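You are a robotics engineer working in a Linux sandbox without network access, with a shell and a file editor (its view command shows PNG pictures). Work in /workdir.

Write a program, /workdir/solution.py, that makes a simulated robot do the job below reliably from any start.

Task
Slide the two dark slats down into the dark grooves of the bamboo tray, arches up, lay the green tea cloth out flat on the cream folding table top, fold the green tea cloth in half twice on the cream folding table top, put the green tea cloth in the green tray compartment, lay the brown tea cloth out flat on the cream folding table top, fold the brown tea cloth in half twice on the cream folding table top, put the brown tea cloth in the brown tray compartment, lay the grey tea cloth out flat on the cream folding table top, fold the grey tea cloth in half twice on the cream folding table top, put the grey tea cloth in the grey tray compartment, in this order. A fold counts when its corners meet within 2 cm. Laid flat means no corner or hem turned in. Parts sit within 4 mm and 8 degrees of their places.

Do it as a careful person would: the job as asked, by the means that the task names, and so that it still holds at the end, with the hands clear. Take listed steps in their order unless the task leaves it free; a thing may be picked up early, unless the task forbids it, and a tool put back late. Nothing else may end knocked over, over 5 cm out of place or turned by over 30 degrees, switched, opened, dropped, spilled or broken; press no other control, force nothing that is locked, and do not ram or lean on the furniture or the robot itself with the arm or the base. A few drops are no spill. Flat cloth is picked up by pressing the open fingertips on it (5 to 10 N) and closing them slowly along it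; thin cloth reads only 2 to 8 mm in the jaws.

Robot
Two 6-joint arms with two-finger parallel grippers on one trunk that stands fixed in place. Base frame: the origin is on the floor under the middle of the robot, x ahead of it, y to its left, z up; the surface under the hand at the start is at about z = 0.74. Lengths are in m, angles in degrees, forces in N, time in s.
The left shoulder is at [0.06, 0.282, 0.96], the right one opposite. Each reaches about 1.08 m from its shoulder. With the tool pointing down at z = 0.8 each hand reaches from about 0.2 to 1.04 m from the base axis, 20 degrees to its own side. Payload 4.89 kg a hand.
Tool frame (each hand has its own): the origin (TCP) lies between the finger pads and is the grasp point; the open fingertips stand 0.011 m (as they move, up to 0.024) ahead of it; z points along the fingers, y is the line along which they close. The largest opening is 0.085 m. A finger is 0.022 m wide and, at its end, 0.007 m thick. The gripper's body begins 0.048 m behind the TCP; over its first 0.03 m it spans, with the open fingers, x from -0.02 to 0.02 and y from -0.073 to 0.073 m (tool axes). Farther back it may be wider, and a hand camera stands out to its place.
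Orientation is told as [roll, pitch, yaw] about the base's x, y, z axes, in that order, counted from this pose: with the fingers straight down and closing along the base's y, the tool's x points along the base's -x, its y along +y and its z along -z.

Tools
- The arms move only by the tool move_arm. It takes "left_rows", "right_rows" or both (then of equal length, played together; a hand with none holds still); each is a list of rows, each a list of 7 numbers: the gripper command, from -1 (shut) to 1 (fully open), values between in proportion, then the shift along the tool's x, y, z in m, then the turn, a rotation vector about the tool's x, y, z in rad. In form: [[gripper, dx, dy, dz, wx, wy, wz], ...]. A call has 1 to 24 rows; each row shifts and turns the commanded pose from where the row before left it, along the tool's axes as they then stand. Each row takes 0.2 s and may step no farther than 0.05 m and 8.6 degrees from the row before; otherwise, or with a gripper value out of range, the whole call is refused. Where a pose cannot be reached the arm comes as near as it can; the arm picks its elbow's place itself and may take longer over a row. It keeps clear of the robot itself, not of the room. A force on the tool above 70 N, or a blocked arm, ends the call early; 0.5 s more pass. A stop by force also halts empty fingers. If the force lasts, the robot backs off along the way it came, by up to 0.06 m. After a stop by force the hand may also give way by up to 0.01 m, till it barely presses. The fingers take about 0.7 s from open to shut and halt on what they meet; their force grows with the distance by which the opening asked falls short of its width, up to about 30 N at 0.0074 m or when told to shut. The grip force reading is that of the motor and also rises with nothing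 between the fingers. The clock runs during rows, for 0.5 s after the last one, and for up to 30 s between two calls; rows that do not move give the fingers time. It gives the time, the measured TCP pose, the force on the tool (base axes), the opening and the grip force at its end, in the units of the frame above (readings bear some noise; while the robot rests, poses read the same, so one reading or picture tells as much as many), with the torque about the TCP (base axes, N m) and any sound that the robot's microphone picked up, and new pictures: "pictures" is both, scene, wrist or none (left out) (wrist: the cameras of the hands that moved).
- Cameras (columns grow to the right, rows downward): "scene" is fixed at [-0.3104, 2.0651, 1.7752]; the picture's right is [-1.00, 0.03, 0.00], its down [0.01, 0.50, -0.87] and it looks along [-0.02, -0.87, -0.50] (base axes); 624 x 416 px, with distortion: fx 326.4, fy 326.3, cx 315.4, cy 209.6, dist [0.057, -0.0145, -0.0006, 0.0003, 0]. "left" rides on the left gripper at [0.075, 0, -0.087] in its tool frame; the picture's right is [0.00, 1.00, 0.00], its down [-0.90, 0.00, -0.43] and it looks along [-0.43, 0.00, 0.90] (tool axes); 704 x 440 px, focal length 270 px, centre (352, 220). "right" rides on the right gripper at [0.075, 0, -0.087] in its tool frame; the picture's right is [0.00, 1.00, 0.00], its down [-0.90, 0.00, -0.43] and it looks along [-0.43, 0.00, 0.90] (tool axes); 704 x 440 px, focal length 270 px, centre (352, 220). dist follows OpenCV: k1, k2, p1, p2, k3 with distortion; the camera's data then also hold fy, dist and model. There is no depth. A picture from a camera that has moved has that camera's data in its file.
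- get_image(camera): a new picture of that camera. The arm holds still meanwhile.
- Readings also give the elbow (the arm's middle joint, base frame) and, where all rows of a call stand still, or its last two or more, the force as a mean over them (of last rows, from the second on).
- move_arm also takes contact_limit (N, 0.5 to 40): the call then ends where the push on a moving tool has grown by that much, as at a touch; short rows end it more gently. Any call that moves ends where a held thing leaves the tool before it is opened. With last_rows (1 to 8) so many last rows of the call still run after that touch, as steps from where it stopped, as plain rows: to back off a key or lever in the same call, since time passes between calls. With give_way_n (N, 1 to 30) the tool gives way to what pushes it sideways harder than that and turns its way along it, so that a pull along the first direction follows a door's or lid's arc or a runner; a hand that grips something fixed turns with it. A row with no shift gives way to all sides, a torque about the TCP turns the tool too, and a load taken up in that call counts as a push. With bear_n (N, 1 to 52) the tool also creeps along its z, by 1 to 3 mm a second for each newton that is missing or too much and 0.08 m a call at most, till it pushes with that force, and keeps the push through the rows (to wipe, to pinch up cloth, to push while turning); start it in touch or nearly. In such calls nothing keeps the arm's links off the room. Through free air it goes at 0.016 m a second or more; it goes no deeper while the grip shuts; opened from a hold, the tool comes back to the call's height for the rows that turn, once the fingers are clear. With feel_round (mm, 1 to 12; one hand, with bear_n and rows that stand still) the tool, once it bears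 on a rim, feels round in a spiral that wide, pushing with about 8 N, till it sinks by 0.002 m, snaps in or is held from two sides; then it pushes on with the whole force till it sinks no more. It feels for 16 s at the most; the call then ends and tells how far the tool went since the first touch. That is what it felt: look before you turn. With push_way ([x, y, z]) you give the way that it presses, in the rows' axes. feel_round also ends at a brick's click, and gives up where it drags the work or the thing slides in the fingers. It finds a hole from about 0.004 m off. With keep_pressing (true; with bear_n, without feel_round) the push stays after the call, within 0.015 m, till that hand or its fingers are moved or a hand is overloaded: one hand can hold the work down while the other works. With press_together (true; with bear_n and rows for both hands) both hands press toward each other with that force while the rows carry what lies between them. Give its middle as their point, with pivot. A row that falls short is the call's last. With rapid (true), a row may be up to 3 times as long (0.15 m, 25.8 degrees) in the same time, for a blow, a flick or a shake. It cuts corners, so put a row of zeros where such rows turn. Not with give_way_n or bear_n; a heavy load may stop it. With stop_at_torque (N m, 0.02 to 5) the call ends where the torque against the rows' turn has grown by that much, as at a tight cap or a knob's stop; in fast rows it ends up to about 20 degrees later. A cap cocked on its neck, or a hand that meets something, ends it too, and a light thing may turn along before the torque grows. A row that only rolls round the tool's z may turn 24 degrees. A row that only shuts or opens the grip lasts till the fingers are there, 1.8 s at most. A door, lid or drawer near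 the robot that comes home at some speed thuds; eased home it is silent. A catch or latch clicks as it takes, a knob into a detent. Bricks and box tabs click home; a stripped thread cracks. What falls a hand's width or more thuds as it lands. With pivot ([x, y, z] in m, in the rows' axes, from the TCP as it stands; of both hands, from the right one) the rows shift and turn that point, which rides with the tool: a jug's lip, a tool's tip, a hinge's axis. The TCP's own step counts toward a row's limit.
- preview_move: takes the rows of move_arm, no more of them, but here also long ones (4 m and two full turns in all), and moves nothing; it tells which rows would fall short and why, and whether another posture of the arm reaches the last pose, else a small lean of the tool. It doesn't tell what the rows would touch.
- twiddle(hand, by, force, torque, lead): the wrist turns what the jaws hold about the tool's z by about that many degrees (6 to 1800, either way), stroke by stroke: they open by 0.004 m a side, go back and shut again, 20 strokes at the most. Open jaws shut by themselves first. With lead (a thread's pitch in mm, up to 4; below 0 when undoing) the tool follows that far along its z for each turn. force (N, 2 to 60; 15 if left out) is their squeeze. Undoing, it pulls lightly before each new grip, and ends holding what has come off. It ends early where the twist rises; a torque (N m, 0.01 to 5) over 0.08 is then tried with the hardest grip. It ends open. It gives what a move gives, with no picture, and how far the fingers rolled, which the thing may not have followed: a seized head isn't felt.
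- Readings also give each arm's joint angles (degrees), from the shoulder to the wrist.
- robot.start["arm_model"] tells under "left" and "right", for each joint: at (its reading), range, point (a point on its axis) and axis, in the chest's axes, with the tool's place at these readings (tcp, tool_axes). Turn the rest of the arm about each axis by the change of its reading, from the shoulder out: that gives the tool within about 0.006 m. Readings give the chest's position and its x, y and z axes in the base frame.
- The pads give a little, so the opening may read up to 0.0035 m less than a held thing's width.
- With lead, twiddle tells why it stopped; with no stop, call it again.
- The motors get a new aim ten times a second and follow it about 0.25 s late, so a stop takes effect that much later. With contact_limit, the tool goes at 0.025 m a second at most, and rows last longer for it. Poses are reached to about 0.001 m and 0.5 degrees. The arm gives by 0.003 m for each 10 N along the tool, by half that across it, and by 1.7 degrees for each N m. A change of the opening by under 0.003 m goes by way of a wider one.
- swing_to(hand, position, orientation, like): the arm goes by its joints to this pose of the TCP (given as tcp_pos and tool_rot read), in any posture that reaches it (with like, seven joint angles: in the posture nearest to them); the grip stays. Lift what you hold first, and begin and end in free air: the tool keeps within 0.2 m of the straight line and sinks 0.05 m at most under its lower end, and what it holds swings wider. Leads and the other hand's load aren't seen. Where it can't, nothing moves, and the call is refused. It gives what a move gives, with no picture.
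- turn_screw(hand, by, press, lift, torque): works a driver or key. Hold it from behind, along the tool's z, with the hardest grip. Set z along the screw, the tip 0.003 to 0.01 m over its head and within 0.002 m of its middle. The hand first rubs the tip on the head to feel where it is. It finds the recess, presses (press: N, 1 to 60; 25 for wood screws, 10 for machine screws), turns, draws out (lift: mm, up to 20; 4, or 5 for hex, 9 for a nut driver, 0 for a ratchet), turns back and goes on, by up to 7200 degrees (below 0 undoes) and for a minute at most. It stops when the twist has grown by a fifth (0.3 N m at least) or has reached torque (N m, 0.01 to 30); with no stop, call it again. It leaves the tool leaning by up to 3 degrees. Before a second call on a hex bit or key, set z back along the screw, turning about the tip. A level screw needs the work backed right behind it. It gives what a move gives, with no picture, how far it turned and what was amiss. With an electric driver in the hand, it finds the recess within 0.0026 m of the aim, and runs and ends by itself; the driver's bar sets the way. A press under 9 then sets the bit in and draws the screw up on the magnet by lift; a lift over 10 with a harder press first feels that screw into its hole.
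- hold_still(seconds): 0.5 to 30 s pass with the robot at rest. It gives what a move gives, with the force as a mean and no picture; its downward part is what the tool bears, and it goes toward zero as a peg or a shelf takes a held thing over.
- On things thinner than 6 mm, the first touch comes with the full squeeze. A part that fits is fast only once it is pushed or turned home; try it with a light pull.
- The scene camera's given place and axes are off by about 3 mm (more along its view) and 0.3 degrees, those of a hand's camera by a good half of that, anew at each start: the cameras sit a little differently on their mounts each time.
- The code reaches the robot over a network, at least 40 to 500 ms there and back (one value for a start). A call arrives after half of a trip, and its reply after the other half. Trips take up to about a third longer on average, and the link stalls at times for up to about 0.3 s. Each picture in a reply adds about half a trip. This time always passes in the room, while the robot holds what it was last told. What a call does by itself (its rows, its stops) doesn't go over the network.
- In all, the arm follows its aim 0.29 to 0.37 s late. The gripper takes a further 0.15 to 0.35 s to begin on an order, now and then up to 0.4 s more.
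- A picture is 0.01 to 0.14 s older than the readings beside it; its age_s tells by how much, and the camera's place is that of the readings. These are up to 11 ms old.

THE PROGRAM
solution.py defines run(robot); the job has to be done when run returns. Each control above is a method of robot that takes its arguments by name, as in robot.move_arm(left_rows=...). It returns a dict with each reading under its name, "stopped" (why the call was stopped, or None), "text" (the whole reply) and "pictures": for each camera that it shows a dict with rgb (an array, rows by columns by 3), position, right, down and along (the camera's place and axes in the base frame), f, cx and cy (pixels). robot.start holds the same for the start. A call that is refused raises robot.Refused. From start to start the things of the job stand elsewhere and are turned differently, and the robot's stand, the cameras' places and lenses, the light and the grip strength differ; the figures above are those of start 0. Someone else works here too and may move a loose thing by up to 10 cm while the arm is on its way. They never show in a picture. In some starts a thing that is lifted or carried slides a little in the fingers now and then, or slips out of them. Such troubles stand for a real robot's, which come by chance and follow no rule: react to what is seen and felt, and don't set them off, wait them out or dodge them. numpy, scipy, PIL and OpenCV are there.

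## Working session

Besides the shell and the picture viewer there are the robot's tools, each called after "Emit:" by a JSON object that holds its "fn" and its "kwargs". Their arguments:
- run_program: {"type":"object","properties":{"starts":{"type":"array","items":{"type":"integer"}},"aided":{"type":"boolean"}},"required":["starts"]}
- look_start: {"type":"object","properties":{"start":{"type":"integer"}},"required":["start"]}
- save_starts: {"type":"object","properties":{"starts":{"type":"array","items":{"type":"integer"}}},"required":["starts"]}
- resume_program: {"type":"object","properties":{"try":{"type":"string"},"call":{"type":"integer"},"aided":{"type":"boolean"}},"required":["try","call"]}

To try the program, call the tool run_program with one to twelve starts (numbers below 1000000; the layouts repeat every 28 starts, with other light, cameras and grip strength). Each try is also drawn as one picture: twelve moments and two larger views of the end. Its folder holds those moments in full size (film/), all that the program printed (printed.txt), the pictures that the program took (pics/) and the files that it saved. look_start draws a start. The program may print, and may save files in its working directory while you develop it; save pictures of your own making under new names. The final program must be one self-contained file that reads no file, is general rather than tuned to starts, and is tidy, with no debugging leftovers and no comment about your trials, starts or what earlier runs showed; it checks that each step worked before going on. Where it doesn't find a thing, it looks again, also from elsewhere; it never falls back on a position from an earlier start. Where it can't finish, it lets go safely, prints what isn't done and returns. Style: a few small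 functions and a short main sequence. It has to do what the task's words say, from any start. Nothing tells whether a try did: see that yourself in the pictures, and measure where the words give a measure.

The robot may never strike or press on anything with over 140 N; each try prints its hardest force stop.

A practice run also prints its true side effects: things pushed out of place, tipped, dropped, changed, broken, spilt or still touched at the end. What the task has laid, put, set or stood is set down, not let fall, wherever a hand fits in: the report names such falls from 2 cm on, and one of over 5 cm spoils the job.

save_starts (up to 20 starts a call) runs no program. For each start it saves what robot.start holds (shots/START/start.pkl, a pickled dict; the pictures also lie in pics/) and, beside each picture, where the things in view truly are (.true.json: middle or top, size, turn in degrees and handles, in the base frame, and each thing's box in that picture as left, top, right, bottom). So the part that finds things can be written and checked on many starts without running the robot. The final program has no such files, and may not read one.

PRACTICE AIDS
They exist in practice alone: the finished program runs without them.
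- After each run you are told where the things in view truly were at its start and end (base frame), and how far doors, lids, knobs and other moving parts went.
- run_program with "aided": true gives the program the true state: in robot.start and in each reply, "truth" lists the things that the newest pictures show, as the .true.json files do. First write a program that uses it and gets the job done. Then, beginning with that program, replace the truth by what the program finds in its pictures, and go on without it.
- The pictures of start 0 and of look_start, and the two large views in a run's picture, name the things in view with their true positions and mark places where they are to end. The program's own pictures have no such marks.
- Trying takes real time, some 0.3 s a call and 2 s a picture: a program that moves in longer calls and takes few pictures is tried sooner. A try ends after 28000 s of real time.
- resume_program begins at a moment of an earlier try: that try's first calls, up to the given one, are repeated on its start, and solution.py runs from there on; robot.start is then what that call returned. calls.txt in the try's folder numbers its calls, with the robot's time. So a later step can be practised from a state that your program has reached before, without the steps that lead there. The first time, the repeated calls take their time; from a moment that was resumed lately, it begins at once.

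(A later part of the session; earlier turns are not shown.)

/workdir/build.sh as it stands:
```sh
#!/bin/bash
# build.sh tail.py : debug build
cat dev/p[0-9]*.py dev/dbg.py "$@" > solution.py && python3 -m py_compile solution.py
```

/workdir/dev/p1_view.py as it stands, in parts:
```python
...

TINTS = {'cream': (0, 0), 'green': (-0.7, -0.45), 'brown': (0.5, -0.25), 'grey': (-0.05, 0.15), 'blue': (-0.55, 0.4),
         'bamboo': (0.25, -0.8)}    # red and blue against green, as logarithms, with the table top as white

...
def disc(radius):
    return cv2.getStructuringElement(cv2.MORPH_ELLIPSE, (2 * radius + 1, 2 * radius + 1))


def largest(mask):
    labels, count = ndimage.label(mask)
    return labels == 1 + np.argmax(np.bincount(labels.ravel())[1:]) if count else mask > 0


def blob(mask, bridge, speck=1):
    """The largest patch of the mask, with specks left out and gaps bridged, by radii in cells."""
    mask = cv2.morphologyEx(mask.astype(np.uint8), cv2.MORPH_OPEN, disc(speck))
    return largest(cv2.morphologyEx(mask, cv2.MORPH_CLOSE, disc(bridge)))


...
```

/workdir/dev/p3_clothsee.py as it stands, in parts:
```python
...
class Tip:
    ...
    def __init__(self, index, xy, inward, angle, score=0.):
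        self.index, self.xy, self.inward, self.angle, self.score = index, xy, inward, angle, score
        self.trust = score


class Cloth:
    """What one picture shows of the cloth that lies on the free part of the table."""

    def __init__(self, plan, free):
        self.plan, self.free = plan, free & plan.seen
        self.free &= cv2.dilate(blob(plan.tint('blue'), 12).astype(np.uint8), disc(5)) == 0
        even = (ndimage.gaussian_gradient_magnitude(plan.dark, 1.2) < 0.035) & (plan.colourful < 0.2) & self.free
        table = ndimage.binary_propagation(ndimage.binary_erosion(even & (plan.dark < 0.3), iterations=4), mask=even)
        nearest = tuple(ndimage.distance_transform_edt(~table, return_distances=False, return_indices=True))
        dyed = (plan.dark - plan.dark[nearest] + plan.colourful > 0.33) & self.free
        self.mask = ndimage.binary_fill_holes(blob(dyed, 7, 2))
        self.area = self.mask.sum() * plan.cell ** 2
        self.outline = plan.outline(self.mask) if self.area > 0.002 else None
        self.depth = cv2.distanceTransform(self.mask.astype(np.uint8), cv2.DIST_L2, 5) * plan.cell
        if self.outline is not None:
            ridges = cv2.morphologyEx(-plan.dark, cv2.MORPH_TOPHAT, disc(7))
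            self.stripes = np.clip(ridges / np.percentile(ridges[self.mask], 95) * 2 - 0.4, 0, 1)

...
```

```bash
cd /workdir; cat dev/p4_cloth.py dev/p5_fold.py
```

```text
# ---------------------------------------------------------------- handling cloth

PINCH = 0.028                       # the opening with which cloth is pinched up
INSET = 0.004                       # of the fingertips from its edge
HOLDING = 0.0012                    # the least opening with cloth in the jaws
RIM = 0.035                         # height of the basket
RANDOM = np.random.default_rng(0)


def clear_of(box, height, hand, p, gap):
    middles, radii = balls(hand, p, gap)
    aside = np.linalg.norm(np.maximum(0, np.abs(box.local(middles[:, :2])) - box.size / 2), axis=1)
    above = middles[:, 2] - TABLE_Z
    return np.all((np.hypot(aside, np.maximum(0, above - height)) > radii + 0.002) & (above > radii - 0.004))


def tilted(xy, yaw, tilt):
    """The pose in which both fingertips touch the table at xy, leaning that far along their width."""
    edge = 0.011 * np.sign(tilt) * min(1, abs(tilt) / 10)
    return pose(xy + edge * np.cos(np.radians(tilt)) * heading(yaw), edge * np.sin(np.radians(tilt)), yaw,
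                tilt * heading(yaw))


def table_pose(scene, hand, xy, yaw):
    """The most upright pose with that yaw whose two fingertips touch the table at xy, or None."""
    outward = np.sign(heading(yaw) @ (xy - SHOULDER[hand][:2]))
    for tilt in outward * np.arange(0, 40, 3):
        p = tilted(xy, yaw, tilt)
        if reaches(hand, raised(p, 0.01)):
            return p if clear_of(scene.basket, RIM, hand, p, PINCH + 0.006) else None


def table_poses(scene, hand, place, ridge):
    """(cost, pose) for each way round in which the hand can pinch up a ridge of nearly that bearing."""
    found = []
    for yaw in wrap(ridge, 180) + np.array([-180, 0, 180]):
        options = [(np.inf, None)]
        for turn in sorted(range(-60, 61, 10), key=abs):
            p = table_pose(scene, hand, place(yaw + turn), yaw + turn) if abs(turn) / 2 < options[-1][0] else None
            if p is not None and abs(turn) / 2 + np.hypot(*p[4:]) < options[-1][0]:
                options.append((abs(turn) / 2 + np.hypot(*p[4:]), p))
        found += options[1:][-1:]
    return found


def tip_poses(scene, hand, cloth, tip):
    ridge = tip.inward if tip.angle > 68 else tip.inward + 90
    return table_poses(scene, hand, lambda yaw: cloth.pinch_place(tip.xy, yaw + 90, PINCH, INSET), ridge)


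def shifted(p, by, height=0.):
    return p + np.r_[by, height, 0, 0, 0]


def holding(arms, hands):
    return [hand for hand in hands if arms.width(hand) > HOLDING]


def press(arms, gaps, slides, force):
    """Keeps the fingertips pressed on the table while they open or shut and slide by these steps."""
    paths = {hand: [arms.aim[hand] + np.r_[step, 0, 0.1 * (k % 2), 0, 0] for k, step in enumerate(steps)]
             for hand, steps in slides.items()}
    arms.play(paths, dict.fromkeys(paths, gaps), bear_n=force)


def approach(arms, goals, gap):
    arms.travel(goals, dict.fromkeys(goals, gap), clear=0.07)
    arms.move({hand: [raised(p, 0.025), raised(p, 0.004)] for hand, p in goals.items()}, step=0.03)


def pinch(arms, goals, inward=None, gap=None, force=7):
    """Presses the open fingertips on the cloth and closes them slowly; gives the hands that then hold it."""
    gap = gap or PINCH
    approach(arms, goals, gap)
    empty = list(goals)
    for retry in range(3):
        if retry:
            arms.play({hand: [raised(arms.aim[hand], 0.012)] * 5 for hand in empty}, dict.fromkeys(empty, gap))
            deeper = {hand: 0.004 * retry * heading(inward[hand]) if inward else (0, 0) for hand in empty}
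            arms.move({hand: [shifted(goals[hand], deeper[hand], height) for height in (0.012, 0.004)] for hand in empty})
        gaps = np.r_[[gap] * 4, np.linspace(gap, 0, int(gap / 0.004)), 0, 0]
        press(arms, gaps, dict.fromkeys(empty, np.zeros((len(gaps), 2))), min(10, force + 1.5 * retry))
        log('pinch', retry, {h: round(arms.width(h) * 1000, 1) for h in empty})  #dbg
        empty = [hand for hand in goals if arms.width(hand) <= HOLDING]
        if not empty:
            break
    return holding(arms, goals)


def lay_path(end, way, length):
    """The slope along which hanging cloth is lowered, so that it trails behind the hand."""
    slope = [(length + 0.025, length + 0.02), (length - 0.01, length - 0.015), (0.48 * length, 0.52 * length),
             (0.025, 0.04), (-0.004, 0.018), (0, 0.004)]
    return [shifted(end, -back * way, height) for back, height in slope]


def lay(arms, ends, way, length):
    paths = {hand: lay_path(end, way, length) for hand, end in ends.items()}
    if any(np.linalg.norm(in_reach(hand, path[0]) - arms.aim[hand]) > 2 for hand, path in paths.items()):
        if not arms.move({hand: path[:1] for hand, path in paths.items()}):
            return False
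    return arms.move(paths, step=0.03)


def let_go(arms, hands, gap=0.035):
    arms.play({hand: [raised(arms.aim[hand], 0.002)] * 4 for hand in hands}, dict.fromkeys(hands, gap))


def smooth_out(arms, outward):
    """Opens the fingers along the cloth, which spreads the corners that they had pinched up."""
    if STYLE == 0: return let_go(arms, outward)  #dbg
    gaps = np.r_[0, 0, 0, np.linspace(0, PINCH + 0.008, 7)[1:], [PINCH + 0.008] * 2]
    lag = np.r_[0, 0, gaps[:-2]]
    press(arms, gaps, {hand: np.outer(lag / 2, heading(way)) for hand, way in outward.items()}, 2.5)


def put_down(arms, scene):
    """Lowers whatever the hands still hold on to the free part of the table."""
    hands = [hand for hand in holding(arms, SHOULDER) if arms.gap[hand] == 0]
    if len(hands) == 1:
        drag(arms, scene, hands[0])
    elif hands:
        arms.move({hand: [pose(arms.aim[hand], 0.012, arms.aim[hand][3], arms.aim[hand][4:])] for hand in hands})
        let_go(arms, hands)


def drag(arms, scene, hand, length=0.3):
    """Lifts the cloth by one hand and lays it out aslant, the held point where the right hand can take it."""
    other = 'left' if hand == 'right' else 'right'
    arms.travel({other: scene.park[other]})
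    way = scene.spot.angle - (128 if hand == 'left' else 105)
    end = pose(scene.spot.place(0.02 - SIDE / 2, -SIDE / 2), 0.002, way + 180 * (hand == 'right'))
    up = arms.aim[hand].copy()
    up[2] = TABLE_Z + length
    laid = arms.move({hand: [up]}) and lay(arms, {hand: end}, heading(way), length)
    let_go(arms, [hand])
    return [end[:2]] if laid else []


def laid_poses(scene, held, sense):
    """Where the two hands end if they lay the cloth down towards the table's front (1) or its back (-1)."""
    span, turn = dist(*held.values()), scene.spot.angle - wrap(bearing(held['left'] - held['right']) - 90) - 90
    first = scene.spot.place(0.02 - SIDE / 2, sense * (SIDE / 2 - 0.025))
    return {hand: pose(first + along * scene.spot.axes[0], 0.001, held[hand][3] + turn)
            for hand, along in (('right', 0), ('left', span))}


def swing(arms, ends, height):
    """Takes the two hands up and over to their poses, keeping the distance between them."""
    held = dict(arms.aim)
    span, angle = dist(*held.values()), bearing(held['left'] - held['right'])
    turn = wrap(bearing(ends['left'] - ends['right']) - angle)
    ways = {hand: [raised(p, height)] for hand, p in held.items()}
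    for share in np.linspace(0.25, 1, 4):
        right, left = (ways[hand][0] + share * (ends[hand] - ways[hand][0]) for hand in ('right', 'left'))
        left[:2] = right[:2] + span * heading(angle + share * turn)
        ways['right'].append(right)
        ways['left'].append(left)
    return arms.move(ways)


def spread(arms, scene, sense, inward):
    """With the cloth in both hands: lifts it, pulls its upper edge taut and lays it down."""
    way, along = sense * scene.spot.axes[1], scene.spot.axes[0]
    ends = laid_poses(scene, arms.aim, sense)
    outward = {hand: inward[hand] + 180 + ends[hand][3] - arms.aim[hand][3] for hand in ends}
    if not swing(arms, {hand: lay_path(end, way, SIDE - 0.01)[0] for hand, end in ends.items()}, 0.16):
        return None
    span = dist(*arms.aim.values())
    arms.move({'left': [shifted(arms.aim['left'], (0.33 - span) * along)], 'right': [arms.aim['right']]},
              step=0.005, contact_limit=2.5)
    if len(holding(arms, SHOULDER)) < 2:
        return None
    span = dist(arms.where('left'), arms.where('right')) - 0.008
    log('span', span); snap(arms)  #dbg
    ends['left'][:2] = ends['right'][:2] + span * along
    if not lay(arms, ends, way, SIDE - 0.03 if span < SIDE - 0.01 else SIDE - 0.01):
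        return None
    snap(arms)  #dbg
    smooth_out(arms, outward)
    return ends


def look_at_cloth(arms, scene, xy=None, height=0.46):
    xy = scene.spot.place(0.025, 0) if xy is None else xy
    for _ in range(2):
        plan = look(arms, 'left', xy, height, scene.spot.angle - 180, 0.3, others={'right': scene.park['right']})
        free = scene.table.holds(plan.xy, -0.004) & (scene.basket.local(plan.xy)[..., 0] > scene.basket.size[0] / 2)
        cloth = Cloth(plan, free)
        pickle.dump({k: vars(getattr(scene, k)) for k in ('table', 'basket', 'spot')}, open(plan.name + '.scene', 'wb'))  #dbg
        draw(plan.name, cloth); log(plan.name, 'area', cloth.area / SIDE ** 2)  #dbg
        if cloth.outline is None or plan.seen[cv2.dilate(cloth.mask.astype(np.uint8), disc(4)) > 0].all():
            break
        xy, height = box_round(cloth.outline, 0).centre + 0.02 * scene.spot.axes[0], 0.52
    return cloth


def pair_worth(cloth, a, b):
    """How much nearer to flat the cloth comes if it is lifted by these two points."""
    span = dist(a.xy, b.xy)
    hem = np.clip(2 - cloth.bow(a, b) / 0.015, 0, 1) * max(a.score, b.score)
    whole = np.clip((span - 0.7 * SIDE) / (0.2 * SIDE), 0, 1)
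    return (1.3 * max(a.trust, b.trust) + 0.8 * min(a.trust, b.trust) + 0.25 * (max(a.angle, b.angle) < 135)
            + hem * (0.2 + whole) + 2 * min(span, SIDE - 0.03) / SIDE - 40 * max(0, span - SIDE - 0.02))


def pair_poses(scene, cloth, tips):
    """The hands' poses for lifting the cloth by these tips, and the sense in which it is then laid; or None."""
    across = heading(bearing(tips['left'].xy - tips['right'].xy) - 90)
    sense = np.sign((cloth.plan.xy[cloth.mask].mean(0) - tips['right'].xy) @ across)
    options = []
    for (cost, right), (more, left) in product(*(tip_poses(scene, hand, cloth, tips[hand]) for hand in ('right', 'left'))):
        goals = {'right': right, 'left': left}
        ends = laid_poses(scene, goals, sense)
        room = min(room_between(goals, PINCH), room_between(ends, 0.) + 0.01)
        if room > 0.005 and all(abs(p[3] - arm_plane(hand, p)[0]) < 165 for hand, p in ends.items()):
            options.append((cost + more - 200 * min(room, 0.04) + 0.03 * (abs(right[3] - 45) + abs(left[3] + 135)), goals))
    return (min(options, key=lambda option: option[0])[1], sense) if options else None


def choose_pair(scene, cloth, tips, whim):
    """The best two points to lift the cloth by, with pair_poses; whim adds chance to the choice."""
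    others = [cloth.point(k) for k in range(0, len(cloth.outline), 25)]
    luck = {tip: whim * RANDOM.normal() for tip in tips + others}
    pairs = sorted(((pair_worth(cloth, a, b) + luck[a] + luck[b], a, b) for k, a in enumerate(tips)
                    for b in tips[:k] + others if dist(a.xy, b.xy) > 0.13), key=lambda pair: -pair[0])
    for worth, a, b in pairs[:12]:
        taken = dict(zip(('right', 'left'), (a, b) if (b.xy - a.xy) @ heading(scene.spot.angle + 45) > 0 else (b, a)))
        found = worth > max(2.2, pairs[0][0] - 0.8) and pair_poses(scene, cloth, taken)
        if found:
            log('pair', worth, pairs[0][0], [(round(float(t.score), 2), round(t.angle)) for t in taken.values()], found[1])  #dbg
            return (taken, *found)


def lift_by_one(arms, scene, cloth, tips, whim):
    for tip in sorted(tips, key=lambda tip: whim * RANDOM.normal() - tip.trust + tip.angle / 500):
        for hand in SHOULDER:
            options = tip_poses(scene, hand, cloth, tip)
            if options:
                goal = min(options, key=lambda option: option[0] + 0.03 * abs(option[1][3] - arms.aim[hand][3]))[1]
                draw(cloth.plan.name, cloth, [goal], tips); log('single', hand, tip.score)  #dbg
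                if hand == 'right':
                    arms.travel({'left': scene.park['left']})
                if pinch(arms, {hand: goal}, {hand: tip.inward}):
                    ends = drag(arms, scene, hand)
                    return ends if tip.trust > 0.5 else []
                return []
    raise Trouble('the cloth lies out of reach')


def lift_by_two(arms, scene, taken, goals, sense):
    inward = {hand: tip.inward for hand, tip in taken.items()}
    ends = len(pinch(arms, goals, inward)) == 2 and spread(arms, scene, sense, inward)
    if not ends:
        put_down(arms, scene)
    return [ends[hand][:2] for hand in goals if taken[hand].trust > 0.5] if ends else []


def edge_poses(scene, places):
    """Poses at these two places, with the fingers closing across the line between them and the cameras outward."""
    angle = bearing(places['left'] - places['right'])
    goals = {hand: table_pose(scene, hand, xy, angle - 180 * (hand == 'left')) for hand, xy in places.items()}
    return None if any(p is None for p in goals.values()) else goals


def pull_straight(arms, scene, cloth, sense):
    """Draws the cloth along by the corners that lie opposite its laid edge, which unrolls what is turned under."""
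    box, corners = cloth.corners(scene.spot.angle)
    pair = (corners[3], corners[2]) if sense > 0 else (corners[0], corners[1])
    goals = edge_poses(scene, {hand: tip.xy + 0.022 * heading(tip.inward) for hand, tip in zip(('right', 'left'), pair)})
    if goals:
        draw(cloth.plan.name, cloth, list(goals.values())); log('pull')  #dbg
        approach(arms, goals, 0.)
        steps = np.r_[0, 0, 0, np.linspace(0, 1, 7)]
        press(arms, 0., {hand: np.outer(steps, box.place(side * 0.003, -sense * 0.05) - box.centre)
                         for hand, side in (('right', -1), ('left', 1))}, 3)


def is_flat(cloth, angle, slack):
    box, corners = cloth.corners(angle)
    sides = [dist(corners[k].xy, corners[k - 1].xy) for k in range(4)]
    log('flat?', np.array(sides), np.array([c.angle for c in corners]).round(), box.size, box.angle)  #dbg
    return (cloth.area > (0.965 - 0.02 * slack) * SIDE ** 2 and min(sides) > SIDE - 0.008 - 0.002 * slack
            and max(tip.angle for tip in corners) < 106 + 3 * slack)


def flatten(arms, scene):
    """Lifts and lays the cloth by ever better points till it lies flat; gives what is then seen of it."""
    known, best, stale, sense, close_calls = [], 0, 0, None, 0
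    for _ in range(30):
        cloth = look_at_cloth(arms, scene)
        if cloth.outline is None:
            return None
        if is_flat(cloth, scene.spot.angle, min(1, close_calls / 4)):
            return cloth
        check_time(arms)  #dbg
        stale, best = 0 if cloth.area > best + 0.002 else stale + 1, max(best, cloth.area)
        close_calls += cloth.area > 0.93 * SIDE ** 2
        if sense and cloth.area > 0.87 * SIDE ** 2:
            pull_straight(arms, scene, cloth, sense)
            known, sense = [], None
            continue
        tips = cloth.sharp_points()
        for tip in tips:
            if any(dist(tip.xy, xy) < 0.035 for xy in known):
                tip.trust = max(tip.score, 0.6)
        whim = 0.12 * max(0, stale - 1) * (cloth.area < 0.85 * SIDE ** 2)
        choice = whim < 0.5 and choose_pair(scene, cloth, tips, whim)
        if choice:
            draw(cloth.plan.name, cloth, list(choice[1].values()), tips)  #dbg
            known, sense = lift_by_two(arms, scene, *choice), choice[2]
        else:
            known, sense, best, stale = lift_by_one(arms, scene, cloth, tips, whim), None, 0, 0
    raise Trouble('the cloth does not come to lie flat')


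# ---------------------------------------------------------------- folding

def is_rectangle(cloth, angle, size):
    """Whether the layers lie on each other so that they fill a rectangle of that size."""
    if cloth.outline is None:
        return False
    box = box_round(cloth.outline, angle)
    log('rect?', box.size, box.angle, cloth.area / box.size.prod())  #dbg
    return np.all(np.abs(box.size - size) < 0.017) and cloth.area > 0.85 * box.size.prod()


def fold_first(arms, scene, cloth):
    """Lifts the cloth by its middle line, turns it a quarter round and lays it down with the fold at the basket."""
    spot = scene.spot
    corners = cloth.corners(spot.angle)[1]
    hems = {'right': cloth.arc(corners[0], corners[3]), 'left': cloth.arc(corners[1], corners[2])}
    middles = {hand: hem[np.argmin(np.abs(np.linalg.norm(hem - hem[0], axis=1) - np.linalg.norm(hem - hem[-1], axis=1)))]
               for hand, hem in hems.items()}
    along = 0.014 * unit(middles['left'] - middles['right'])
    goals = edge_poses(scene, {'right': middles['right'] + along, 'left': middles['left'] - along})
    if not goals:
        return False
    draw(cloth.plan.name, cloth, list(goals.values()))  #dbg
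    span, way = dist(*goals.values()) + 0.003, -spot.axes[0]
    ends = {hand: pose(spot.place(0.005 - SIDE / 2, side * span / 2), 0.002, spot.angle + yaw)
            for hand, side, yaw in (('right', -1, 90), ('left', 1, -90))}
    if (len(pinch(arms, goals)) == 2 and swing(arms, {hand: lay_path(end, way, 0.11)[0] for hand, end in ends.items()}, 0.13)
            and not snap(arms)  #dbg
            and lay(arms, ends, way, 0.11)):
        let_go(arms, ends)
        return True
    put_down(arms, scene)
    return False


def fold_second(arms, scene, cloth):
    """Lifts the strip by its middle line, with the hands leaning apart, and lays it down towards the front."""
    box = box_round(cloth.outline, scene.spot.angle)
    row = box.place(np.arange(-0.1, 0.1, 0.001), 0)
    row = row[cloth.plan.at(cloth.depth, row) > 0.016]
    goals = {'right': tilted(row[0], box.angle, 15), 'left': tilted(row[-1], box.angle - 180, 21)}
    while not reaches('right', raised(goals['right'], 0.01)) and np.hypot(*goals['right'][4:]) < 25:
        goals['right'] = tilted(row[0], box.angle, np.hypot(*goals['right'][4:]) + 2)
    draw(cloth.plan.name, cloth, list(goals.values()))  #dbg
    way = box.axes[1]
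    if (len(pinch(arms, goals)) == 2 and arms.move({hand: [raised(p, 0.13)] for hand, p in goals.items()}, step=0.03)
            and not snap(arms)  #dbg
            and lay(arms, {hand: shifted(p, 0.06 * way, 0.003) for hand, p in goals.items()}, way, 0.11)):
        let_go(arms, goals)
        return True
    put_down(arms, scene)
    return False
```

```bash
cd /workdir; cat dev/dbg.py dev/e6.py; cat off.py; cat /tmp/t.py; cat seq.py zoom.py sheet.py
```

```text
import os, re, sys, time, pickle
np.set_printoptions(precision=3, suppress=True, linewidth=200)
_LOG = [None, 0]
def START(): return int(re.search(r'start(\d+)', os.getcwd()).group(1))
def log(*a):
    if _LOG[0] is None: _LOG[0] = open('log.txt', 'w', buffering=1)
    print(*[round(float(x), 3) if isinstance(x, (float, np.floating)) else x for x in a], file=_LOG[0])
def log_call(s, paths, rows, t0, s0):
    s.calls += 1
    m = f"  #{s.calls} t{s.reply['time_s']:.0f} n{len(list(rows.values())[0])} {s.reply['time_s']-s0:.1f}/{time.time()-t0:.0f}s"
    for h in paths:
        w = s.where(h); e = np.round((w[:3] - s.aim[h][:3]) * 1000).astype(int)
        m += f" {h[0].upper()} {w[0]:.3f} {w[1]:.3f} h{w[2]-TABLE_Z:.3f} y{w[3]:.0f} l{np.hypot(*w[4:]):.0f}" + (f" e{e}" if abs(e).max() > 2 else '') + f" w{s.width(h)*1000:.1f}"
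        if np.linalg.norm(s.force(h)) > 2: m += f" F{s.force(h)}"
    n = len(next(iter(paths.values())))
    room = min(room_between({h: paths[h][k] if h in paths else s.aim[h] for h in SHOULDER}, 0.04) for k in range(n))
    if room < 0.0: m += f' ROOM {room:.3f}'
    if s.reply['stopped']: m += ' STOP ' + s.reply['stopped'][11:100]
    log(m)
def keep(tag, **data):
    _LOG[1] += 1
    for v in data.values():
        if isinstance(v, dict) and 'rgb' in v: pass
    pickle.dump(data, open(f'k{_LOG[1]:03d}_{tag}.pkl', 'wb'))
    return f'k{_LOG[1]:03d}_{tag}'
def draw(name, cloth, marks=(), corners=()):
    pl = cloth.plan; im = pl.rgb * (190 / np.percentile(pl.rgb[cloth.free], 80)); im[~cloth.free] *= 0.6
    im = np.ascontiguousarray(np.clip(im, 0, 255).astype(np.uint8)[..., ::-1])
    P = lambda xy: tuple(int(v) for v in np.round((np.array(xy)[:2] - pl.origin) / pl.cell))
    if cloth.outline is not None:
        for p in cloth.outline[::4]: im[P(p)[1], P(p)[0]] = (0, 255, 255)
    for c in corners:
        col = (0, 0, 255) if c.score > 0.45 else (255, 0, 0)
        cv2.putText(im, f'{min(c.score,.99):.2f}'[1:], P(c.xy + 0.022 * unit(c.xy - cloth.outline.mean(0)) + [-0.014, 0.005]), 0, 0.55, col, 2)
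    for m in marks:
        if len(m) == 6:
            c = m[:2] - 0.011 * unit(m[4:]) * min(1, np.hypot(*m[4:]) / 10)
            for sg in (1, -1): q = c + sg * (PINCH / 2 + 0.0035) * heading(m[3] + 90); cv2.line(im, P(q - 0.011 * heading(m[3])), P(q + 0.011 * heading(m[3])), (255, 0, 255), 2)
        else: cv2.circle(im, P(m), 4, (255, 0, 255), 2)
    cv2.imwrite(name + '.jpg', im)
def truth(reply, name): return [x for x in reply['truth'] if x['name'] == name]
STYLE = 1
SNAP = True
def snap(arms):
    if SNAP:
        for h in SHOULDER: arms.picture(h)
CAP = 1e9
class Cap(Exception): pass
def check_time(arms):
    if arms.reply['time_s'] > CAP: raise Cap()


class Scene:
    def __init__(s, st):
        t = truth(st, 'cream folding table top')[0]; s.table = Box(t['top'], 45, t['size'])
        t = truth(st, 'bamboo tray')[0]; s.tray = Box(t['centre'], 45 + wrap(t['yaw'] - 45, 90), (0.182, 0.502))
        s.heaps = {c: np.array(truth(st, c + ' tea cloth')[0]['centre'][:2]) for c in ('green', 'brown', 'grey')}
        s.goal = {c: np.array(truth(st, c + ' tray compartment')[0]['top'][:2]) for c in s.heaps}

VARIANTS = {'top28': (0.005, 0.028, 7, 0), 'top20': (0.004, 0.02, 10, 0), 'out30': (-0.006, 0.03, 7, 5), 'mid25': (0.0, 0.025, 8, 2)}

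def pick_quarter(A, sc, c, name):
    inset, gap, force, side = VARIANTS[name]
    B = box_round(c.outline, 45)
    row = B.place(0, np.arange(0.1, -0.1, -0.001)); edge = row[c.plan.at(c.depth, row) > 0.0005][0]
    g = table_pose(sc, 'right', edge - (inset + gap / 2 + 0.0035) * B.axes[1], B.angle)
    if g is None: raise Cap()
    g[4:] -= side * B.axes[1]; g[2] += 0.003
    draw(c.plan.name, c, [g]); log('VARIANT', name)
    A.travel({'left': viewpoint('left', B.centre + 0.17 * B.axes[0], 0.2, -135, 20)})
    ok = pinch(A, {'right': g}, None, gap, force)
    A.picture('left')
    if ok: A.move({'right': [raised(g, 0.13)]}, step=0.03); A.picture('left'); log('lifted', A.width('right') * 1000)
    return g, B


def run(robot):
    global STYLE, CAP, INSET
    A = Arms(robot); sc = Scene(robot.start); st = START()
    n = ORDER.index(st); CAP = 330
    STYLE = int(n % 4 > 0); INSET = (0.004, 0.006)[n // 6]
    log(STYLE, INSET, time.ctime())
    A.travel({'right': pose((0.6, -0.2), 0.2, 45)})
    sc.basket = find_basket(A, sc, sc.heaps['brown'])
    make_room(A, sc)
    try:
        for k in range(3):
            colour = ('green', 'brown', 'grey')[(n + k) % 3]
            check_time(A); fetch(A, sc, colour)
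            while True:
                check_time(A)
                c = flatten(A, sc)
                if c is None: return
                log('FLAT', A.reply['time_s'])
                if not fold_first(A, sc, c): continue
                c = look_at_cloth(A, sc, sc.spot.place(-0.05, 0), 0.38)
                if not is_rectangle(c, 45, (0.12, 0.24)): continue
                log('HALF', A.reply['time_s'])
                if not fold_second(A, sc, c): continue
                c = look_at_cloth(A, sc, sc.spot.place(-0.05, 0), 0.28)
                if is_rectangle(c, 45, (0.12, 0.12)): break
            log('QUARTER', A.reply['time_s'])
            for j in range(3):
                g, B = pick_quarter(A, sc, c, list(VARIANTS)[(n // 3 + j + k) % 4])
                if j < 2 and A.reply['time_s'] < CAP + 20:
                    lay(A, {'right': shifted(g, [0, 0], 0.002)}, B.axes[1], 0.11); let_go(A, ['right'], 0.022)
                    c = look_at_cloth(A, sc, sc.spot.place(-0.05, 0), 0.28); is_rectangle(c, 45, (0.12, 0.12))
                    continue
                way = sc.tray.axes[0]; end = pose(sc.goal[colour] + 0.042 * way, 0.011, sc.tray.angle - 90)
                A.move({'right': [raised(A.aim['right'], 0.05), raised(lay_path(end, way, 0.1)[0], 0.05)]})
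                lay(A, {'right': end}, way, 0.1); let_go(A, ['right'], 0.022)
                look(A, 'right', sc.goal[colour], 0.26, 45, 0.15, 0.012); log('PLACED', A.reply['time_s'])
                break
    except (Cap, Trouble) as e:
        log('END', repr(e))
    log(time.ctime())
ORDER = [0, 3, 5, 7, 8, 10, 11, 13, 14, 18, 21, 26]
"""offline helpers"""
import sys,glob,pickle,types,numpy as np,cv2,time,os
sys.path.insert(0,'/workdir')
import solution as S
def mk(d): return S.Box(d['centre'],d['angle'],d['size'])
def plan_of(f):
    d=pickle.load(open(f,'rb')); pic=d['pic']; cov=np.unpackbits(d['cov']).reshape(pic['rgb'].shape[:2])
    p=S.Plan(pic,cov,*d.get('args',(d.get('xy'),0.3))); p.name='/tmp/o/x'; return p,d
def load(f):
    plan,d=plan_of(f)
    if 'table' not in d: d=pickle.load(open(f[:-4]+'.scene','rb'))
    sc=types.SimpleNamespace(**{k:mk(d[k]) for k in ('table','basket','spot') if k in d})
    free=sc.table.holds(plan.xy,-0.004)&(sc.basket.local(plan.xy)[...,0]>sc.basket.size[0]/2)
    return S.Cloth(plan,free),sc
def montage(w=250,cols=8,crop=None,out='/workdir/v/a.jpg'):
    from PIL import Image,ImageDraw
    fs=sorted(glob.glob('/tmp/o/*.jpg')); W=Image.new('RGB',(cols*w,(len(fs)+cols-1)//cols*w))
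    for i,f in enumerate(fs):
        im=Image.open(f); im=(im.crop(crop) if crop else im).resize((w,w),Image.LANCZOS); ImageDraw.Draw(im).text((2,2),f[7:-4],fill=(255,255,0)); W.paste(im,(i%cols*w,i//cols*w))
    W.save(out,quality=88)
def fresh(): os.makedirs('/tmp/o',exist_ok=True); os.system('rm -f /tmp/o/*')
import sys; sys.path.insert(0,'/workdir')
from off import *
fresh(); S.log=lambda *a:None
t=time.time(); n=0
for pat in sys.argv[1:]:
    for f in sorted(glob.glob(f'/workdir/runs/{pat}*.pkl')):
        if not (os.path.exists(f[:-4]+'.scene') or '007' in f[:18]): continue
        c,sc=load(f); name='/tmp/o/'+f[14:-4].replace('/','_').replace('start','')[:12]
        S.draw(name,c,(),[]); im=cv2.imread(name+'.jpg'); cv2.polylines(im,[((c.outline-c.plan.origin)/c.plan.cell).round().astype(np.int32)],1,(0,0,255),2); cv2.putText(im,'%.3f'%(c.area/.0576),(380,480),0,1,(0,0,255),2); cv2.imwrite(name+'.jpg',im); n+=1
print((time.time()-t)/n); montage(crop=(80,60,520,500))
"""seq.py run width starts... : the drawn cloth looks of runs, one row each"""
import sys,glob
from PIL import Image,ImageDraw
run,w=sys.argv[1],int(sys.argv[2]); rows=[]; cols=2000//w
for s in sys.argv[3:]:
    s,_,r=s.partition(':'); lo,hi=map(int,r.split('-')) if r else (0,999)
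    fs=[f for f in sorted(glob.glob(f'runs/{run}_start{s}/k*.jpg')) if lo<=int(f.split('/k')[1][:3])<=hi]
    rows+=[fs[i:i+cols] for i in range(0,len(fs),cols)]
W=Image.new('RGB',(w*max(map(len,rows)),w*len(rows)))
for j,fs in enumerate(rows):
    for i,f in enumerate(fs):
        im=Image.open(f); n=im.size[0]; im=im.crop((int(n*.1),int(n*.1),int(n*.87),int(n*.87))).resize((w,w),Image.LANCZOS); ImageDraw.Draw(im).text((2,2),f.split('start')[1][:-9],fill=(255,255,0)); W.paste(im,(i*w,j*w))
W.save('v/a.jpg',quality=88)
#!/usr/bin/env python3
# zoom.py out cols half px run_start/kNNN ... : table-aligned close maps
import os,sys,glob,pickle,numpy as np,cv2
sys.path.insert(0,'/workdir')
def project(pic, points):
    rel = points - pic['position']; depth = np.maximum(rel @ pic['along'], 1e-3)
    return np.stack([pic['cx'] + pic['f'] * (rel @ pic['right']) / depth, pic['cy'] + pic['f'] * (rel @ pic['down']) / depth], -1) - 0.5
out,cols,half,n=sys.argv[1],int(sys.argv[2]),float(sys.argv[3]),int(sys.argv[4]); ims=[]
for f in sys.argv[5:]:
  for g0 in sorted(glob.glob(f'runs/{f}*.pkl')):
    d=pickle.load(open(g0,'rb')); pic=d['pic']; ax=np.array([[1,1],[-1,1]])/2**.5
    g=np.stack(np.meshgrid(np.linspace(-half,half,n),np.linspace(half,-half,n)),-1)
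    c0=np.array(d['xy'] if 'xy' in d else d['args'][0])[:2]
    if os.path.exists(g0[:-4]+'.scene'):
        import off; cl=off.load(g0)[0]
        if cl.outline is not None: c0=off.S.box_round(cl.outline,45).centre
    xy=c0+g@ax
    im=cv2.remap(pic['rgb'],project(pic,np.dstack([xy,np.full(xy.shape[:2],0.742+d.get('h',0))])).astype(np.float32),None,cv2.INTER_CUBIC)[...,::-1].astype(float)
    im=np.clip(im*215/np.percentile(im,90),0,255).astype(np.uint8).copy()
    for k in np.arange(0,n,0.02*n/2/half): cv2.line(im,(int(k),n-7),(int(k),n),(0,0,255))
    cv2.putText(im,g0[5:-4].replace('_start',' s'),(3,14),0,0.5,(0,255,255),1); ims.append(im)
while len(ims)%cols: ims.append(ims[0]*0)
cv2.imwrite(out,np.vstack([np.hstack(ims[i:i+cols]) for i in range(0,len(ims),cols)]))
#!/usr/bin/env python3
import sys,os
from PIL import Image, ImageDraw
# sheet.py out cols width files...
out,cols,w=sys.argv[1],int(sys.argv[2]),int(sys.argv[3]); fs=sys.argv[4:]
ims=[Image.open(f).convert('RGB') for f in fs]
h=int(w*ims[0].height/ims[0].width)
W=Image.new('RGB',(cols*w,((len(fs)-1)//cols+1)*h))
for k,(f,im) in enumerate(zip(fs,ims)):
    im=im.resize((w,h),Image.LANCZOS); ImageDraw.Draw(im).text((3,2),os.path.basename(f)[:-4],fill=(255,255,0))
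    W.paste(im,(k%cols*w,k//cols*h))
W.save(out)
```

```bash
cd /workdir; cat dev/old_p4.py; cat fake.py faketest.py
```

```text
# ---------------------------------------------------------------- handling cloth

PINCH = 0.03                        # the opening with which cloth is pinched up
PRESS = 7
HOLDING = 0.0012                    # the least opening with cloth in the jaws
RIM = 0.035                         # height of the basket
OVERHAND = -128                     # the yaw at which the right hand's camera is clear when it leans


def clear_of(box, height, hand, p, gap):
    middles, radii = balls(hand, p, gap)
    aside = np.linalg.norm(np.maximum(0, np.abs(box.local(middles[:, :2])) - box.size / 2), axis=1)
    above = middles[:, 2] - TABLE_Z
    return np.all((np.hypot(aside, np.maximum(0, above - height)) > radii + 0.004) & (above > radii - 0.004))


def table_pose(scene, hand, xy, yaw):
    """The most upright pose with that yaw whose two fingertips touch the table at xy, or None."""
    outward = np.sign(heading(yaw) @ (xy - SHOULDER[hand][:2]))
    for tilt in outward * np.arange(0, 43, 3):
        edge = 0.011 * np.sign(tilt) * min(1, abs(tilt) / 10)
        p = pose(xy + edge * np.cos(np.radians(tilt)) * heading(yaw), edge * np.sin(np.radians(tilt)), yaw,
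                 tilt * heading(yaw))
        if reaches(hand, raised(p, 0.01)):
            return p if clear_of(scene.basket, RIM, hand, p, PINCH + 0.01) else None


def best_pose(scene, hand, place, yaw, fuss=0.4):
    """The table pose that leans and turns least from that yaw; place gives its xy for each yaw."""
    best, least = None, np.inf
    for turn in sorted(range(-96, 97, 8), key=abs):
        if fuss * abs(turn) < least:
            p = table_pose(scene, hand, place(yaw + turn), yaw + turn)
            if p is not None and fuss * abs(turn) + np.hypot(*p[4:]) < least:
                best, least = p, fuss * abs(turn) + np.hypot(*p[4:])
    return best


def pinch_pose(scene, hand, cloth, tip, yaw):
    return best_pose(scene, hand, lambda yaw: cloth.pinch_place(tip.xy, yaw + 90, PINCH), yaw)


def holding(arms, hands):
    return [hand for hand in hands if arms.width(hand) > HOLDING]


def pinch(arms, goals, gap=None):
    """Presses the open fingertips on the cloth and closes them slowly; gives the hands that then hold it."""
    gap = gap or PINCH
    arms.travel(goals, dict.fromkeys(goals, gap), clear=0.07)
    arms.move({hand: [raised(p, 0.025), raised(p, 0.004)] for hand, p in goals.items()}, step=0.03)
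    gaps = np.r_[[gap] * 4, np.linspace(gap, 0, int(gap / 0.004)), 0, 0]
    arms.play({hand: [arms.aim[hand] + [0, 0, 0, 0.1 * (k % 2), 0, 0] for k in range(len(gaps))] for hand in goals},
              dict.fromkeys(goals, gaps), bear_n=PRESS)
    arms.move({hand: [raised(arms.aim[hand], 0.025)] for hand in goals})
    log('pinch', {h: round(arms.width(h) * 1000, 1) for h in goals})  #dbg
    return holding(arms, goals)


def shifted(p, by, height=0.):
    return p + np.r_[by, height, 0, 0, 0]


def lay_start(end, way, length):
    return shifted(end, -(length + 0.025) * way, length + 0.02)


def lay(arms, ends, way, length):
    """Lowers hanging cloth along a slope, so that it trails behind the hands, and stops just over the table."""
    slope = [(length + 0.025, length + 0.02), (length - 0.01, length - 0.015), (0.48 * length, 0.52 * length),
             (0.025, 0.04), (-0.006, 0.018), (0, 0.004)]
    ways = {hand: [shifted(end, -back * way, height) for back, height in slope] for hand, end in ends.items()}
    return arms.move({hand: w[:1] for hand, w in ways.items()}) and arms.move({hand: w[1:] for hand, w in ways.items()}, step=0.03)


def let_go(arms, hands, way):
    """Opens the fingers along the cloth, which smooths out the ridge that they had pinched up."""
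    if STYLE == 0:  #dbg
        arms.play({h: [raised(arms.aim[h], 0.004)] * 4 for h in hands}, dict.fromkeys(hands, PINCH + 0.012)); return  #dbg
    gaps = np.r_[0, 0, 0, np.linspace(0, PINCH + 0.012, 7)[1:], PINCH + 0.012]
    lag = np.r_[0, gaps[:-1]]
    arms.play({hand: [shifted(arms.aim[hand], (0.5 * gap + 1e-4 * k) * way) for k, gap in enumerate(lag)] for hand in hands},
              dict.fromkeys(hands, gaps), **({'bear_n': 2.5} if STYLE == 1 else {}))


def drag(arms, scene, hand, length=0.31):
    """Lifts the cloth by one hand and lays it out with the held point where the right hand can take it."""
    end = scene.spot.place(0.025 - SIDE / 2, -SIDE / 2)
    way = heading(scene.spot.angle - (135 if hand == 'left' else 97))
    end = best_pose(scene, hand, lambda yaw: end, OVERHAND if hand == 'right' else arms.aim[hand][3])
    up = arms.aim[hand].copy()
    up[2] = TABLE_Z + length
    if hand == 'right':
        arms.travel({'left': scene.park['left']})
    if arms.move({hand: [up]}):
        lay(arms, {hand: end}, way, length)
    let_go(arms, [hand], way)
    return [end[:2]]


def spread(arms, scene, sense):
    """With the cloth in both hands: lifts it, pulls its upper edge taut and lays it towards (1) or from the front."""
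    spot, held = scene.spot, dict(arms.aim)
    way, along = sense * spot.axes[1], spot.axes[0]
    first = spot.place(0.012 - SIDE / 2, sense * (SIDE / 2 - 0.024))
    ends = {'right': best_pose(scene, 'right', lambda yaw: first, OVERHAND),
            'left': best_pose(scene, 'left', lambda yaw: first + (SIDE - 0.02) * along, spot.angle - 180)}
    span, angle = dist(*held.values()), bearing(held['left'] - held['right'])
    ways = {hand: [raised(p, 0.1)] for hand, p in held.items()}
    for share in np.linspace(0.25, 1, 4):
        anchor = held['right'][:2] + share * (spot.place(0.012 - SIDE / 2, 0) - held['right'][:2])
        for hand, xy in (('right', anchor), ('left', anchor + span * heading(angle + share * (spot.angle - angle)))):
            turned = held[hand] + share * (ends[hand] - held[hand])
            ways[hand].append(np.r_[xy, TABLE_Z + 0.15 + 0.12 * min(1, 2 * share), turned[3:]])
    if not arms.move(ways):
        return None
    arms.move({'left': [shifted(arms.aim['left'], (0.33 - span) * along)], 'right': [arms.aim['right']]},
              step=0.005, contact_limit=3)
    if len(holding(arms, SHOULDER)) < 2:
        return None
    span = dist(arms.where('left'), arms.where('right')) - 0.004
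    log('span', span); snap(arms)  #dbg
    ends['left'][:2] = ends['right'][:2] + span * along
    if not lay(arms, ends, way, SIDE - 0.04 if abs(span - SIDE + 0.025) < 0.02 else SIDE - 0.01):
        return None
    snap(arms)  #dbg
    let_go(arms, SHOULDER, way)
    return ends


def look_at_cloth(arms, scene, tag='', height=0.46):
    xy = scene.spot.centre
    arms.travel({'left': viewpoint('left', xy + 0.025 * scene.spot.axes[0], height, -135), 'right': scene.park['right']}, {'left': OPEN})
    pic = arms.picture('left')
    plan = Plan(pic, hidden(pic, arms, 'left'), xy, 0.3)
    free = (scene.table.holds(plan.xy, -0.003) & ~scene.basket.holds(plan.xy, 0.004)
            & (scene.basket.local(plan.xy)[..., 0] > 0) & (scene.table.local(plan.xy)[..., 0] < 0.33))
    cloth = Cloth(plan, free)
    cloth.name = keep(tag, pic=pic, cov=np.packbits(hidden(pic, arms, 'left')), xy=xy, table=vars(scene.table), basket=vars(scene.basket), spot=vars(scene.spot))  #dbg
    draw(cloth.name, cloth); log(cloth.name, 'area', cloth.area / SIDE ** 2)  #dbg
    return cloth


def pair_worth(cloth, first, second):
    """How much nearer to flat the cloth comes if the right hand lifts it by first and the left by second."""
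    span = dist(first.xy, second.xy)
    hem = np.clip(2 - cloth.bow(first, second) / 0.015, 0, 1) * max(first.score, second.score)
    whole = np.clip((span - 0.7 * SIDE) / (0.2 * SIDE), 0, 1)
    return (1.3 * first.score + 0.5 * second.score + hem * (0.2 + whole) + 2 * min(span, SIDE - 0.02) / SIDE
            - 40 * max(0, span - SIDE - 0.015))


def choose_grips(scene, cloth, tips):
    """The best two points to lift the cloth by, and the hands' poses; or one, which first has to be moved."""
    others = [Tip(k, cloth.outline[k]) for k in range(0, len(cloth.outline), 25)]
    pairs = sorted(((pair_worth(cloth, a, b), a, b) for a, b in product(tips, tips + others) if dist(a.xy, b.xy) > 0.11),
                   key=lambda pair: -pair[0])
    within = {tip: pinch_pose(scene, 'right', cloth, tip, OVERHAND) is not None for tip in tips}
    for worth, first, second in pairs:
        angle = bearing(second.xy - first.xy)
        if worth < pairs[0][0] - 0.6:
            break
        if within[first] and 5 < angle < 160:
            goals = {hand: pinch_pose(scene, hand, cloth, tip, angle - 180)
                     for hand, tip in (('right', first), ('left', second))}
            if all(p is not None for p in goals.values()) and room_between(goals, PINCH) > 0.015:
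                return goals, [first, second]
    for tip in sorted(tips, key=lambda tip: -tip.score):
        for hand, yaw in (('left', -110), ('right', OVERHAND)):
            goal = pinch_pose(scene, hand, cloth, tip, yaw)
            if goal is not None:
                return {hand: goal}, [tip]
    raise Trouble('the cloth lies out of reach')


def flatten_once(arms, scene, cloth, known):
    """One try at getting the cloth flatter; known and the result are places where its corners were put down."""
    tips = cloth.tips()
    for xy in known:
        tip = min(tips, key=lambda tip: dist(tip.xy, xy))
        if dist(tip.xy, xy) < 0.04:
            tip.score = max(tip.score, 0.65)
    goals, taken = choose_grips(scene, cloth, tips)
    draw(cloth.name, cloth, list(goals.values()), tips); log('take', list(goals), [round(t.score, 2) for t in taken])  #dbg
    hands = pinch(arms, goals)
    if len(hands) == 2:
        first, second = taken
        side = np.sign((cloth.plan.xy[cloth.mask].mean(0) - first.xy) @ heading(bearing(second.xy - first.xy) - 90))
        hem = cloth.bow(first, second) < 0.025 and dist(first.xy, second.xy) > 0.8 * SIDE
        ends = spread(arms, scene, side if hem else -1)
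        if ends:
            return [ends[hand][:2] for hand, tip in zip(goals, taken) if tip.score > 0.5]
        hands = holding(arms, SHOULDER)
    elif len(goals) == 2:
        arms.move({hand: [raised(arms.aim[hand], -0.015)] for hand in goals})
        hands = []
    if not hands:
        arms.grip(goals, PINCH)
        return known
    if len(hands) == 2:
        arms.grip(['right'], PINCH)
        hands = ['left']
    if hands == ['left']:
        arms.travel({'right': scene.park['right']})
    ends = drag(arms, scene, hands[0])
    return ends if taken[list(goals).index(hands[0])].score > 0.5 else []


def square_of(cloth):
    """The box round the cloth, and how far the outline keeps from the box's corners."""
    box = box_round(cloth.outline, 45)
    corners = [box.place(*box.size / 2 * signs) for signs in product((-1, 1), repeat=2)]
    return box, max(np.linalg.norm(cloth.outline - corner, axis=1).min() for corner in corners)
"""kinematic stand-in for the robot: checks row limits and code paths offline"""
import pickle,json,sys,os,numpy as np
from scipy.spatial.transform import Rotation as Rot
R0=np.diag([-1.,1,-1])
class Fake:
    class Refused(Exception): pass
    def __init__(s,st,pic=None):
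        s.start=pickle.load(open(f'/workdir/shots/{st}/start.pkl','rb')); s.r=dict(s.start); s.pic=pic
        T={}
        for c in ['scene','left','right']:
            for x in json.load(open(f'/workdir/shots/{st}/pics/000_{c}.true.json'))['things']: T[(x['name'],tuple(x.get('centre',x.get('top'))))]=x
        s.start['truth']=list(T.values())
    def move_arm(s,**k):
        r=dict(s.r)
        for h in('left','right'):
            rows=k.get(h+'_rows')
            if not rows: continue
            assert len(rows)<=24
            p=np.array(r[h+'_tcp_pos']); R=Rot.from_euler('xyz',r[h+'_tool_rot'],degrees=True).as_matrix()@R0
            f=3 if k.get('rapid') else 1
            for w in rows:
                assert np.linalg.norm(w[1:4])<=0.05*f and np.degrees(np.linalg.norm(w[4:]))<=8.6*f and abs(w[0])<=1,w
                p=p+R@w[1:4]; R=R@Rot.from_rotvec(w[4:]).as_matrix()
            r[h+'_tcp_pos']=list(p); r[h+'_tool_rot']=list(Rot.from_matrix(R@R0).as_euler('xyz',degrees=True)); r[h+'_width']=max(0.002,(w[0]+1)*0.0425)
            n=len(rows)
        r['time_s']+=0.2*n+0.9; r['stopped']=None; s.r=r; return r
    def get_image(s,camera):
        import cv2
        p=np.array(s.r[camera+'_tcp_pos']); R=Rot.from_euler('xyz',s.r[camera+'_tool_rot'],degrees=True).as_matrix()@R0
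        pic=dict(position=p+R@[0.075,0,-0.087],right=R@[0,1,0],down=R@[-0.903,0,-0.43],along=R@[-0.43,0,0.903],f=270.5,cx=352,cy=220)
        pic['rgb']=s.pic(pic); return {'pictures':{camera:pic}}
import sys; sys.path.insert(0,'/workdir')
import fake, solution as S, numpy as np, cv2, os, re
st=int(re.search(r'start(\d+)',os.getcwd()).group(1))
R=fake.Fake(st); T=R.start['truth']; sc0=S.Scene(R.start)
a=S.bearing(sc0.heaps['green']-sc0.heaps['grey'])-90
W={'basket':S.Box(sc0.heaps['brown'],a,S.BASKET),'cloth':None,'sc':None,'n':0}
h=.12
SH={'kite':[(-.1,-.12),(-.07,.06),(.09,.1),(.08,-.02)],'tri':[(-h,-h),(-h,h),(h,-h)],'near':[(-h,-h),(-h,h),(.08,h),(h,.08),(h,-h)],'flat':[(-h,-h),(-h,h),(h,h),(h,-h)],
    'half':[(-h,-h),(-h,h),(0,h),(0,-h)],'quarter':[(-h,-.05),(-h,.07),(0,.07),(0,-.05)]}
def pic(p):
    im=np.full((440,704,3),160,np.uint8)
    q=lambda B,pts,z:[S.project(p,np.array([[*B.place(*x),z] for x in pts])).astype(np.int32)]
    B=W['basket']; cv2.fillPoly(im,q(B,[(-.0775,-.26),(-.0775,.26),(.0775,.26),(.0775,-.26)],.775),(55,95,135))
    for v,c in((.17,(40,85,50)),(0,(85,50,38)),(-.17,(75,78,88))): cv2.fillPoly(im,q(B,[(-.06,v-.06),(-.06,v+.06),(.06,v+.06),(.06,v-.06)],.76),c)
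    if W['cloth']:
        B=W['sc'].spot; m=cv2.fillPoly(np.zeros((440,704),np.uint8),q(B,SH[W['cloth']],.742),1); c=np.zeros_like(im); c[:]=(40,85,50)
        for v in np.linspace(-.104,.104,5): cv2.fillPoly(c,q(B,[(-.125,v-.002),(-.125,v+.002),(.125,v+.002),(.125,v-.002)],.742),(150,150,150))
        im[m>0]=c[m>0]
    return im
R.pic=pic
def after(name,f):
    g=getattr(S,name)
    def w(*a,**k):
        r=g(*a,**k); W['sc']=a[1]; f(*a); return r
    setattr(S,name,w)
g0=S.slide_basket
def sb(A,sc,goal): W['basket']=goal; g0(A,sc,goal)
S.slide_basket=sb
after('fetch',lambda *a:W.update(cloth='kite'))
after('lift_by_one',lambda *a:W.update(cloth='tri'))
after('lift_by_two',lambda *a:W.update(cloth={'kite':'tri','tri':'near','near':'flat','flat':'flat'}[W['cloth']]))
after('fold_first',lambda *a:W.update(cloth='half')); after('fold_second',lambda *a:W.update(cloth='quarter'))
S.run(R)
```

View /workdir/start0/pics/000_scene.png

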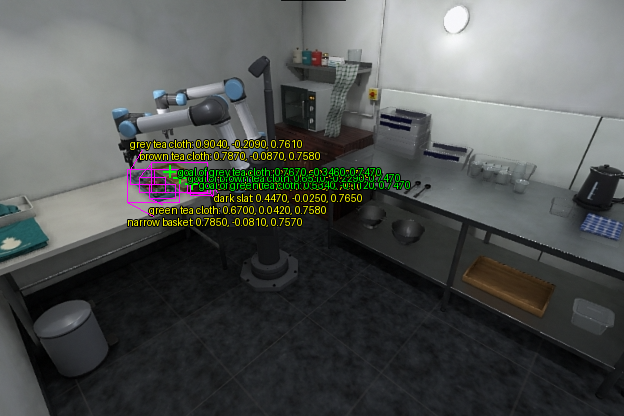

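```bash
cd /workdir; python3 - <<'E'
import re
def sub(f,a,b,n=1):
    s=open(f).read(); assert s.count(a)>=1,(f,a); open(f,'w').write(s.replace(a,b) if n==0 else s.replace(a,b,n))
sub('dev/p1_view.py',"""TINTS = {'cream': (0, 0), 'green': (-0.7, -0.45), 'brown': (0.5, -0.25), 'grey': (-0.05, 0.15), 'blue': (-0.55, 0.4),
         'bamboo': (0.25, -0.8)}    # red and blue against green, as logarithms, with the table top as white""",
"""# Red and blue against green, as logarithms, with the table top as white.
TINTS = {'cream': (0, 0), 'green': (-0.36, -0.25), 'brown': (0.37, -0.17), 'grey': (-0.05, 0.105), 'blue': (-0.27, 0.25),
         'bamboo': (0.2, -0.47)}""")
s=open('dev/p3_clothsee.py').read()
a=s.index("    def __init__(self, plan, free):"); b=s.index("        self.area =")
s=s[:a]+"""    def __init__(self, plan, free, colour):
        self.plan, self.free = plan, free & plan.seen & ~grown(blob(plan.tint('blue'), 12, 2), 4)
        tint = np.float32(TINTS[colour])
        dye = cv2.GaussianBlur(plan.hue @ tint / (tint @ tint), (0, 0), 1)
        self.mask = ndimage.binary_fill_holes(blob((dye > 0.4) & self.free, 7, 2))
"""+s[b:]
open('dev/p3_clothsee.py','w').write(s)
sub('dev/p1_view.py',"def largest(mask):","""def grown(mask, radius):
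    return cv2.dilate(mask.astype(np.uint8), disc(radius)) > 0


def largest(mask):""")
sub('off.py',"    return S.Cloth(plan,free),sc","""    return S.Cloth(plan,free,d.get('colour') or guess(plan,free)),sc
def guess(plan,free):
    m=S.blob((plan.dark>0.55)&free&plan.seen,3,3); h=np.median(plan.hue[m],0)
    return min(('green','brown','grey'),key=lambda c:np.linalg.norm(h-S.TINTS[c]))""")
E
./build.sh dev/e6.py; ls runs/009_start*/k*.scene | wc -l; timeout 300 python3 /tmp/t.py 009_start26/k 009_start5/k 009_start13/k 007_start2/k
```

```text
38
0.2804708617074149
```

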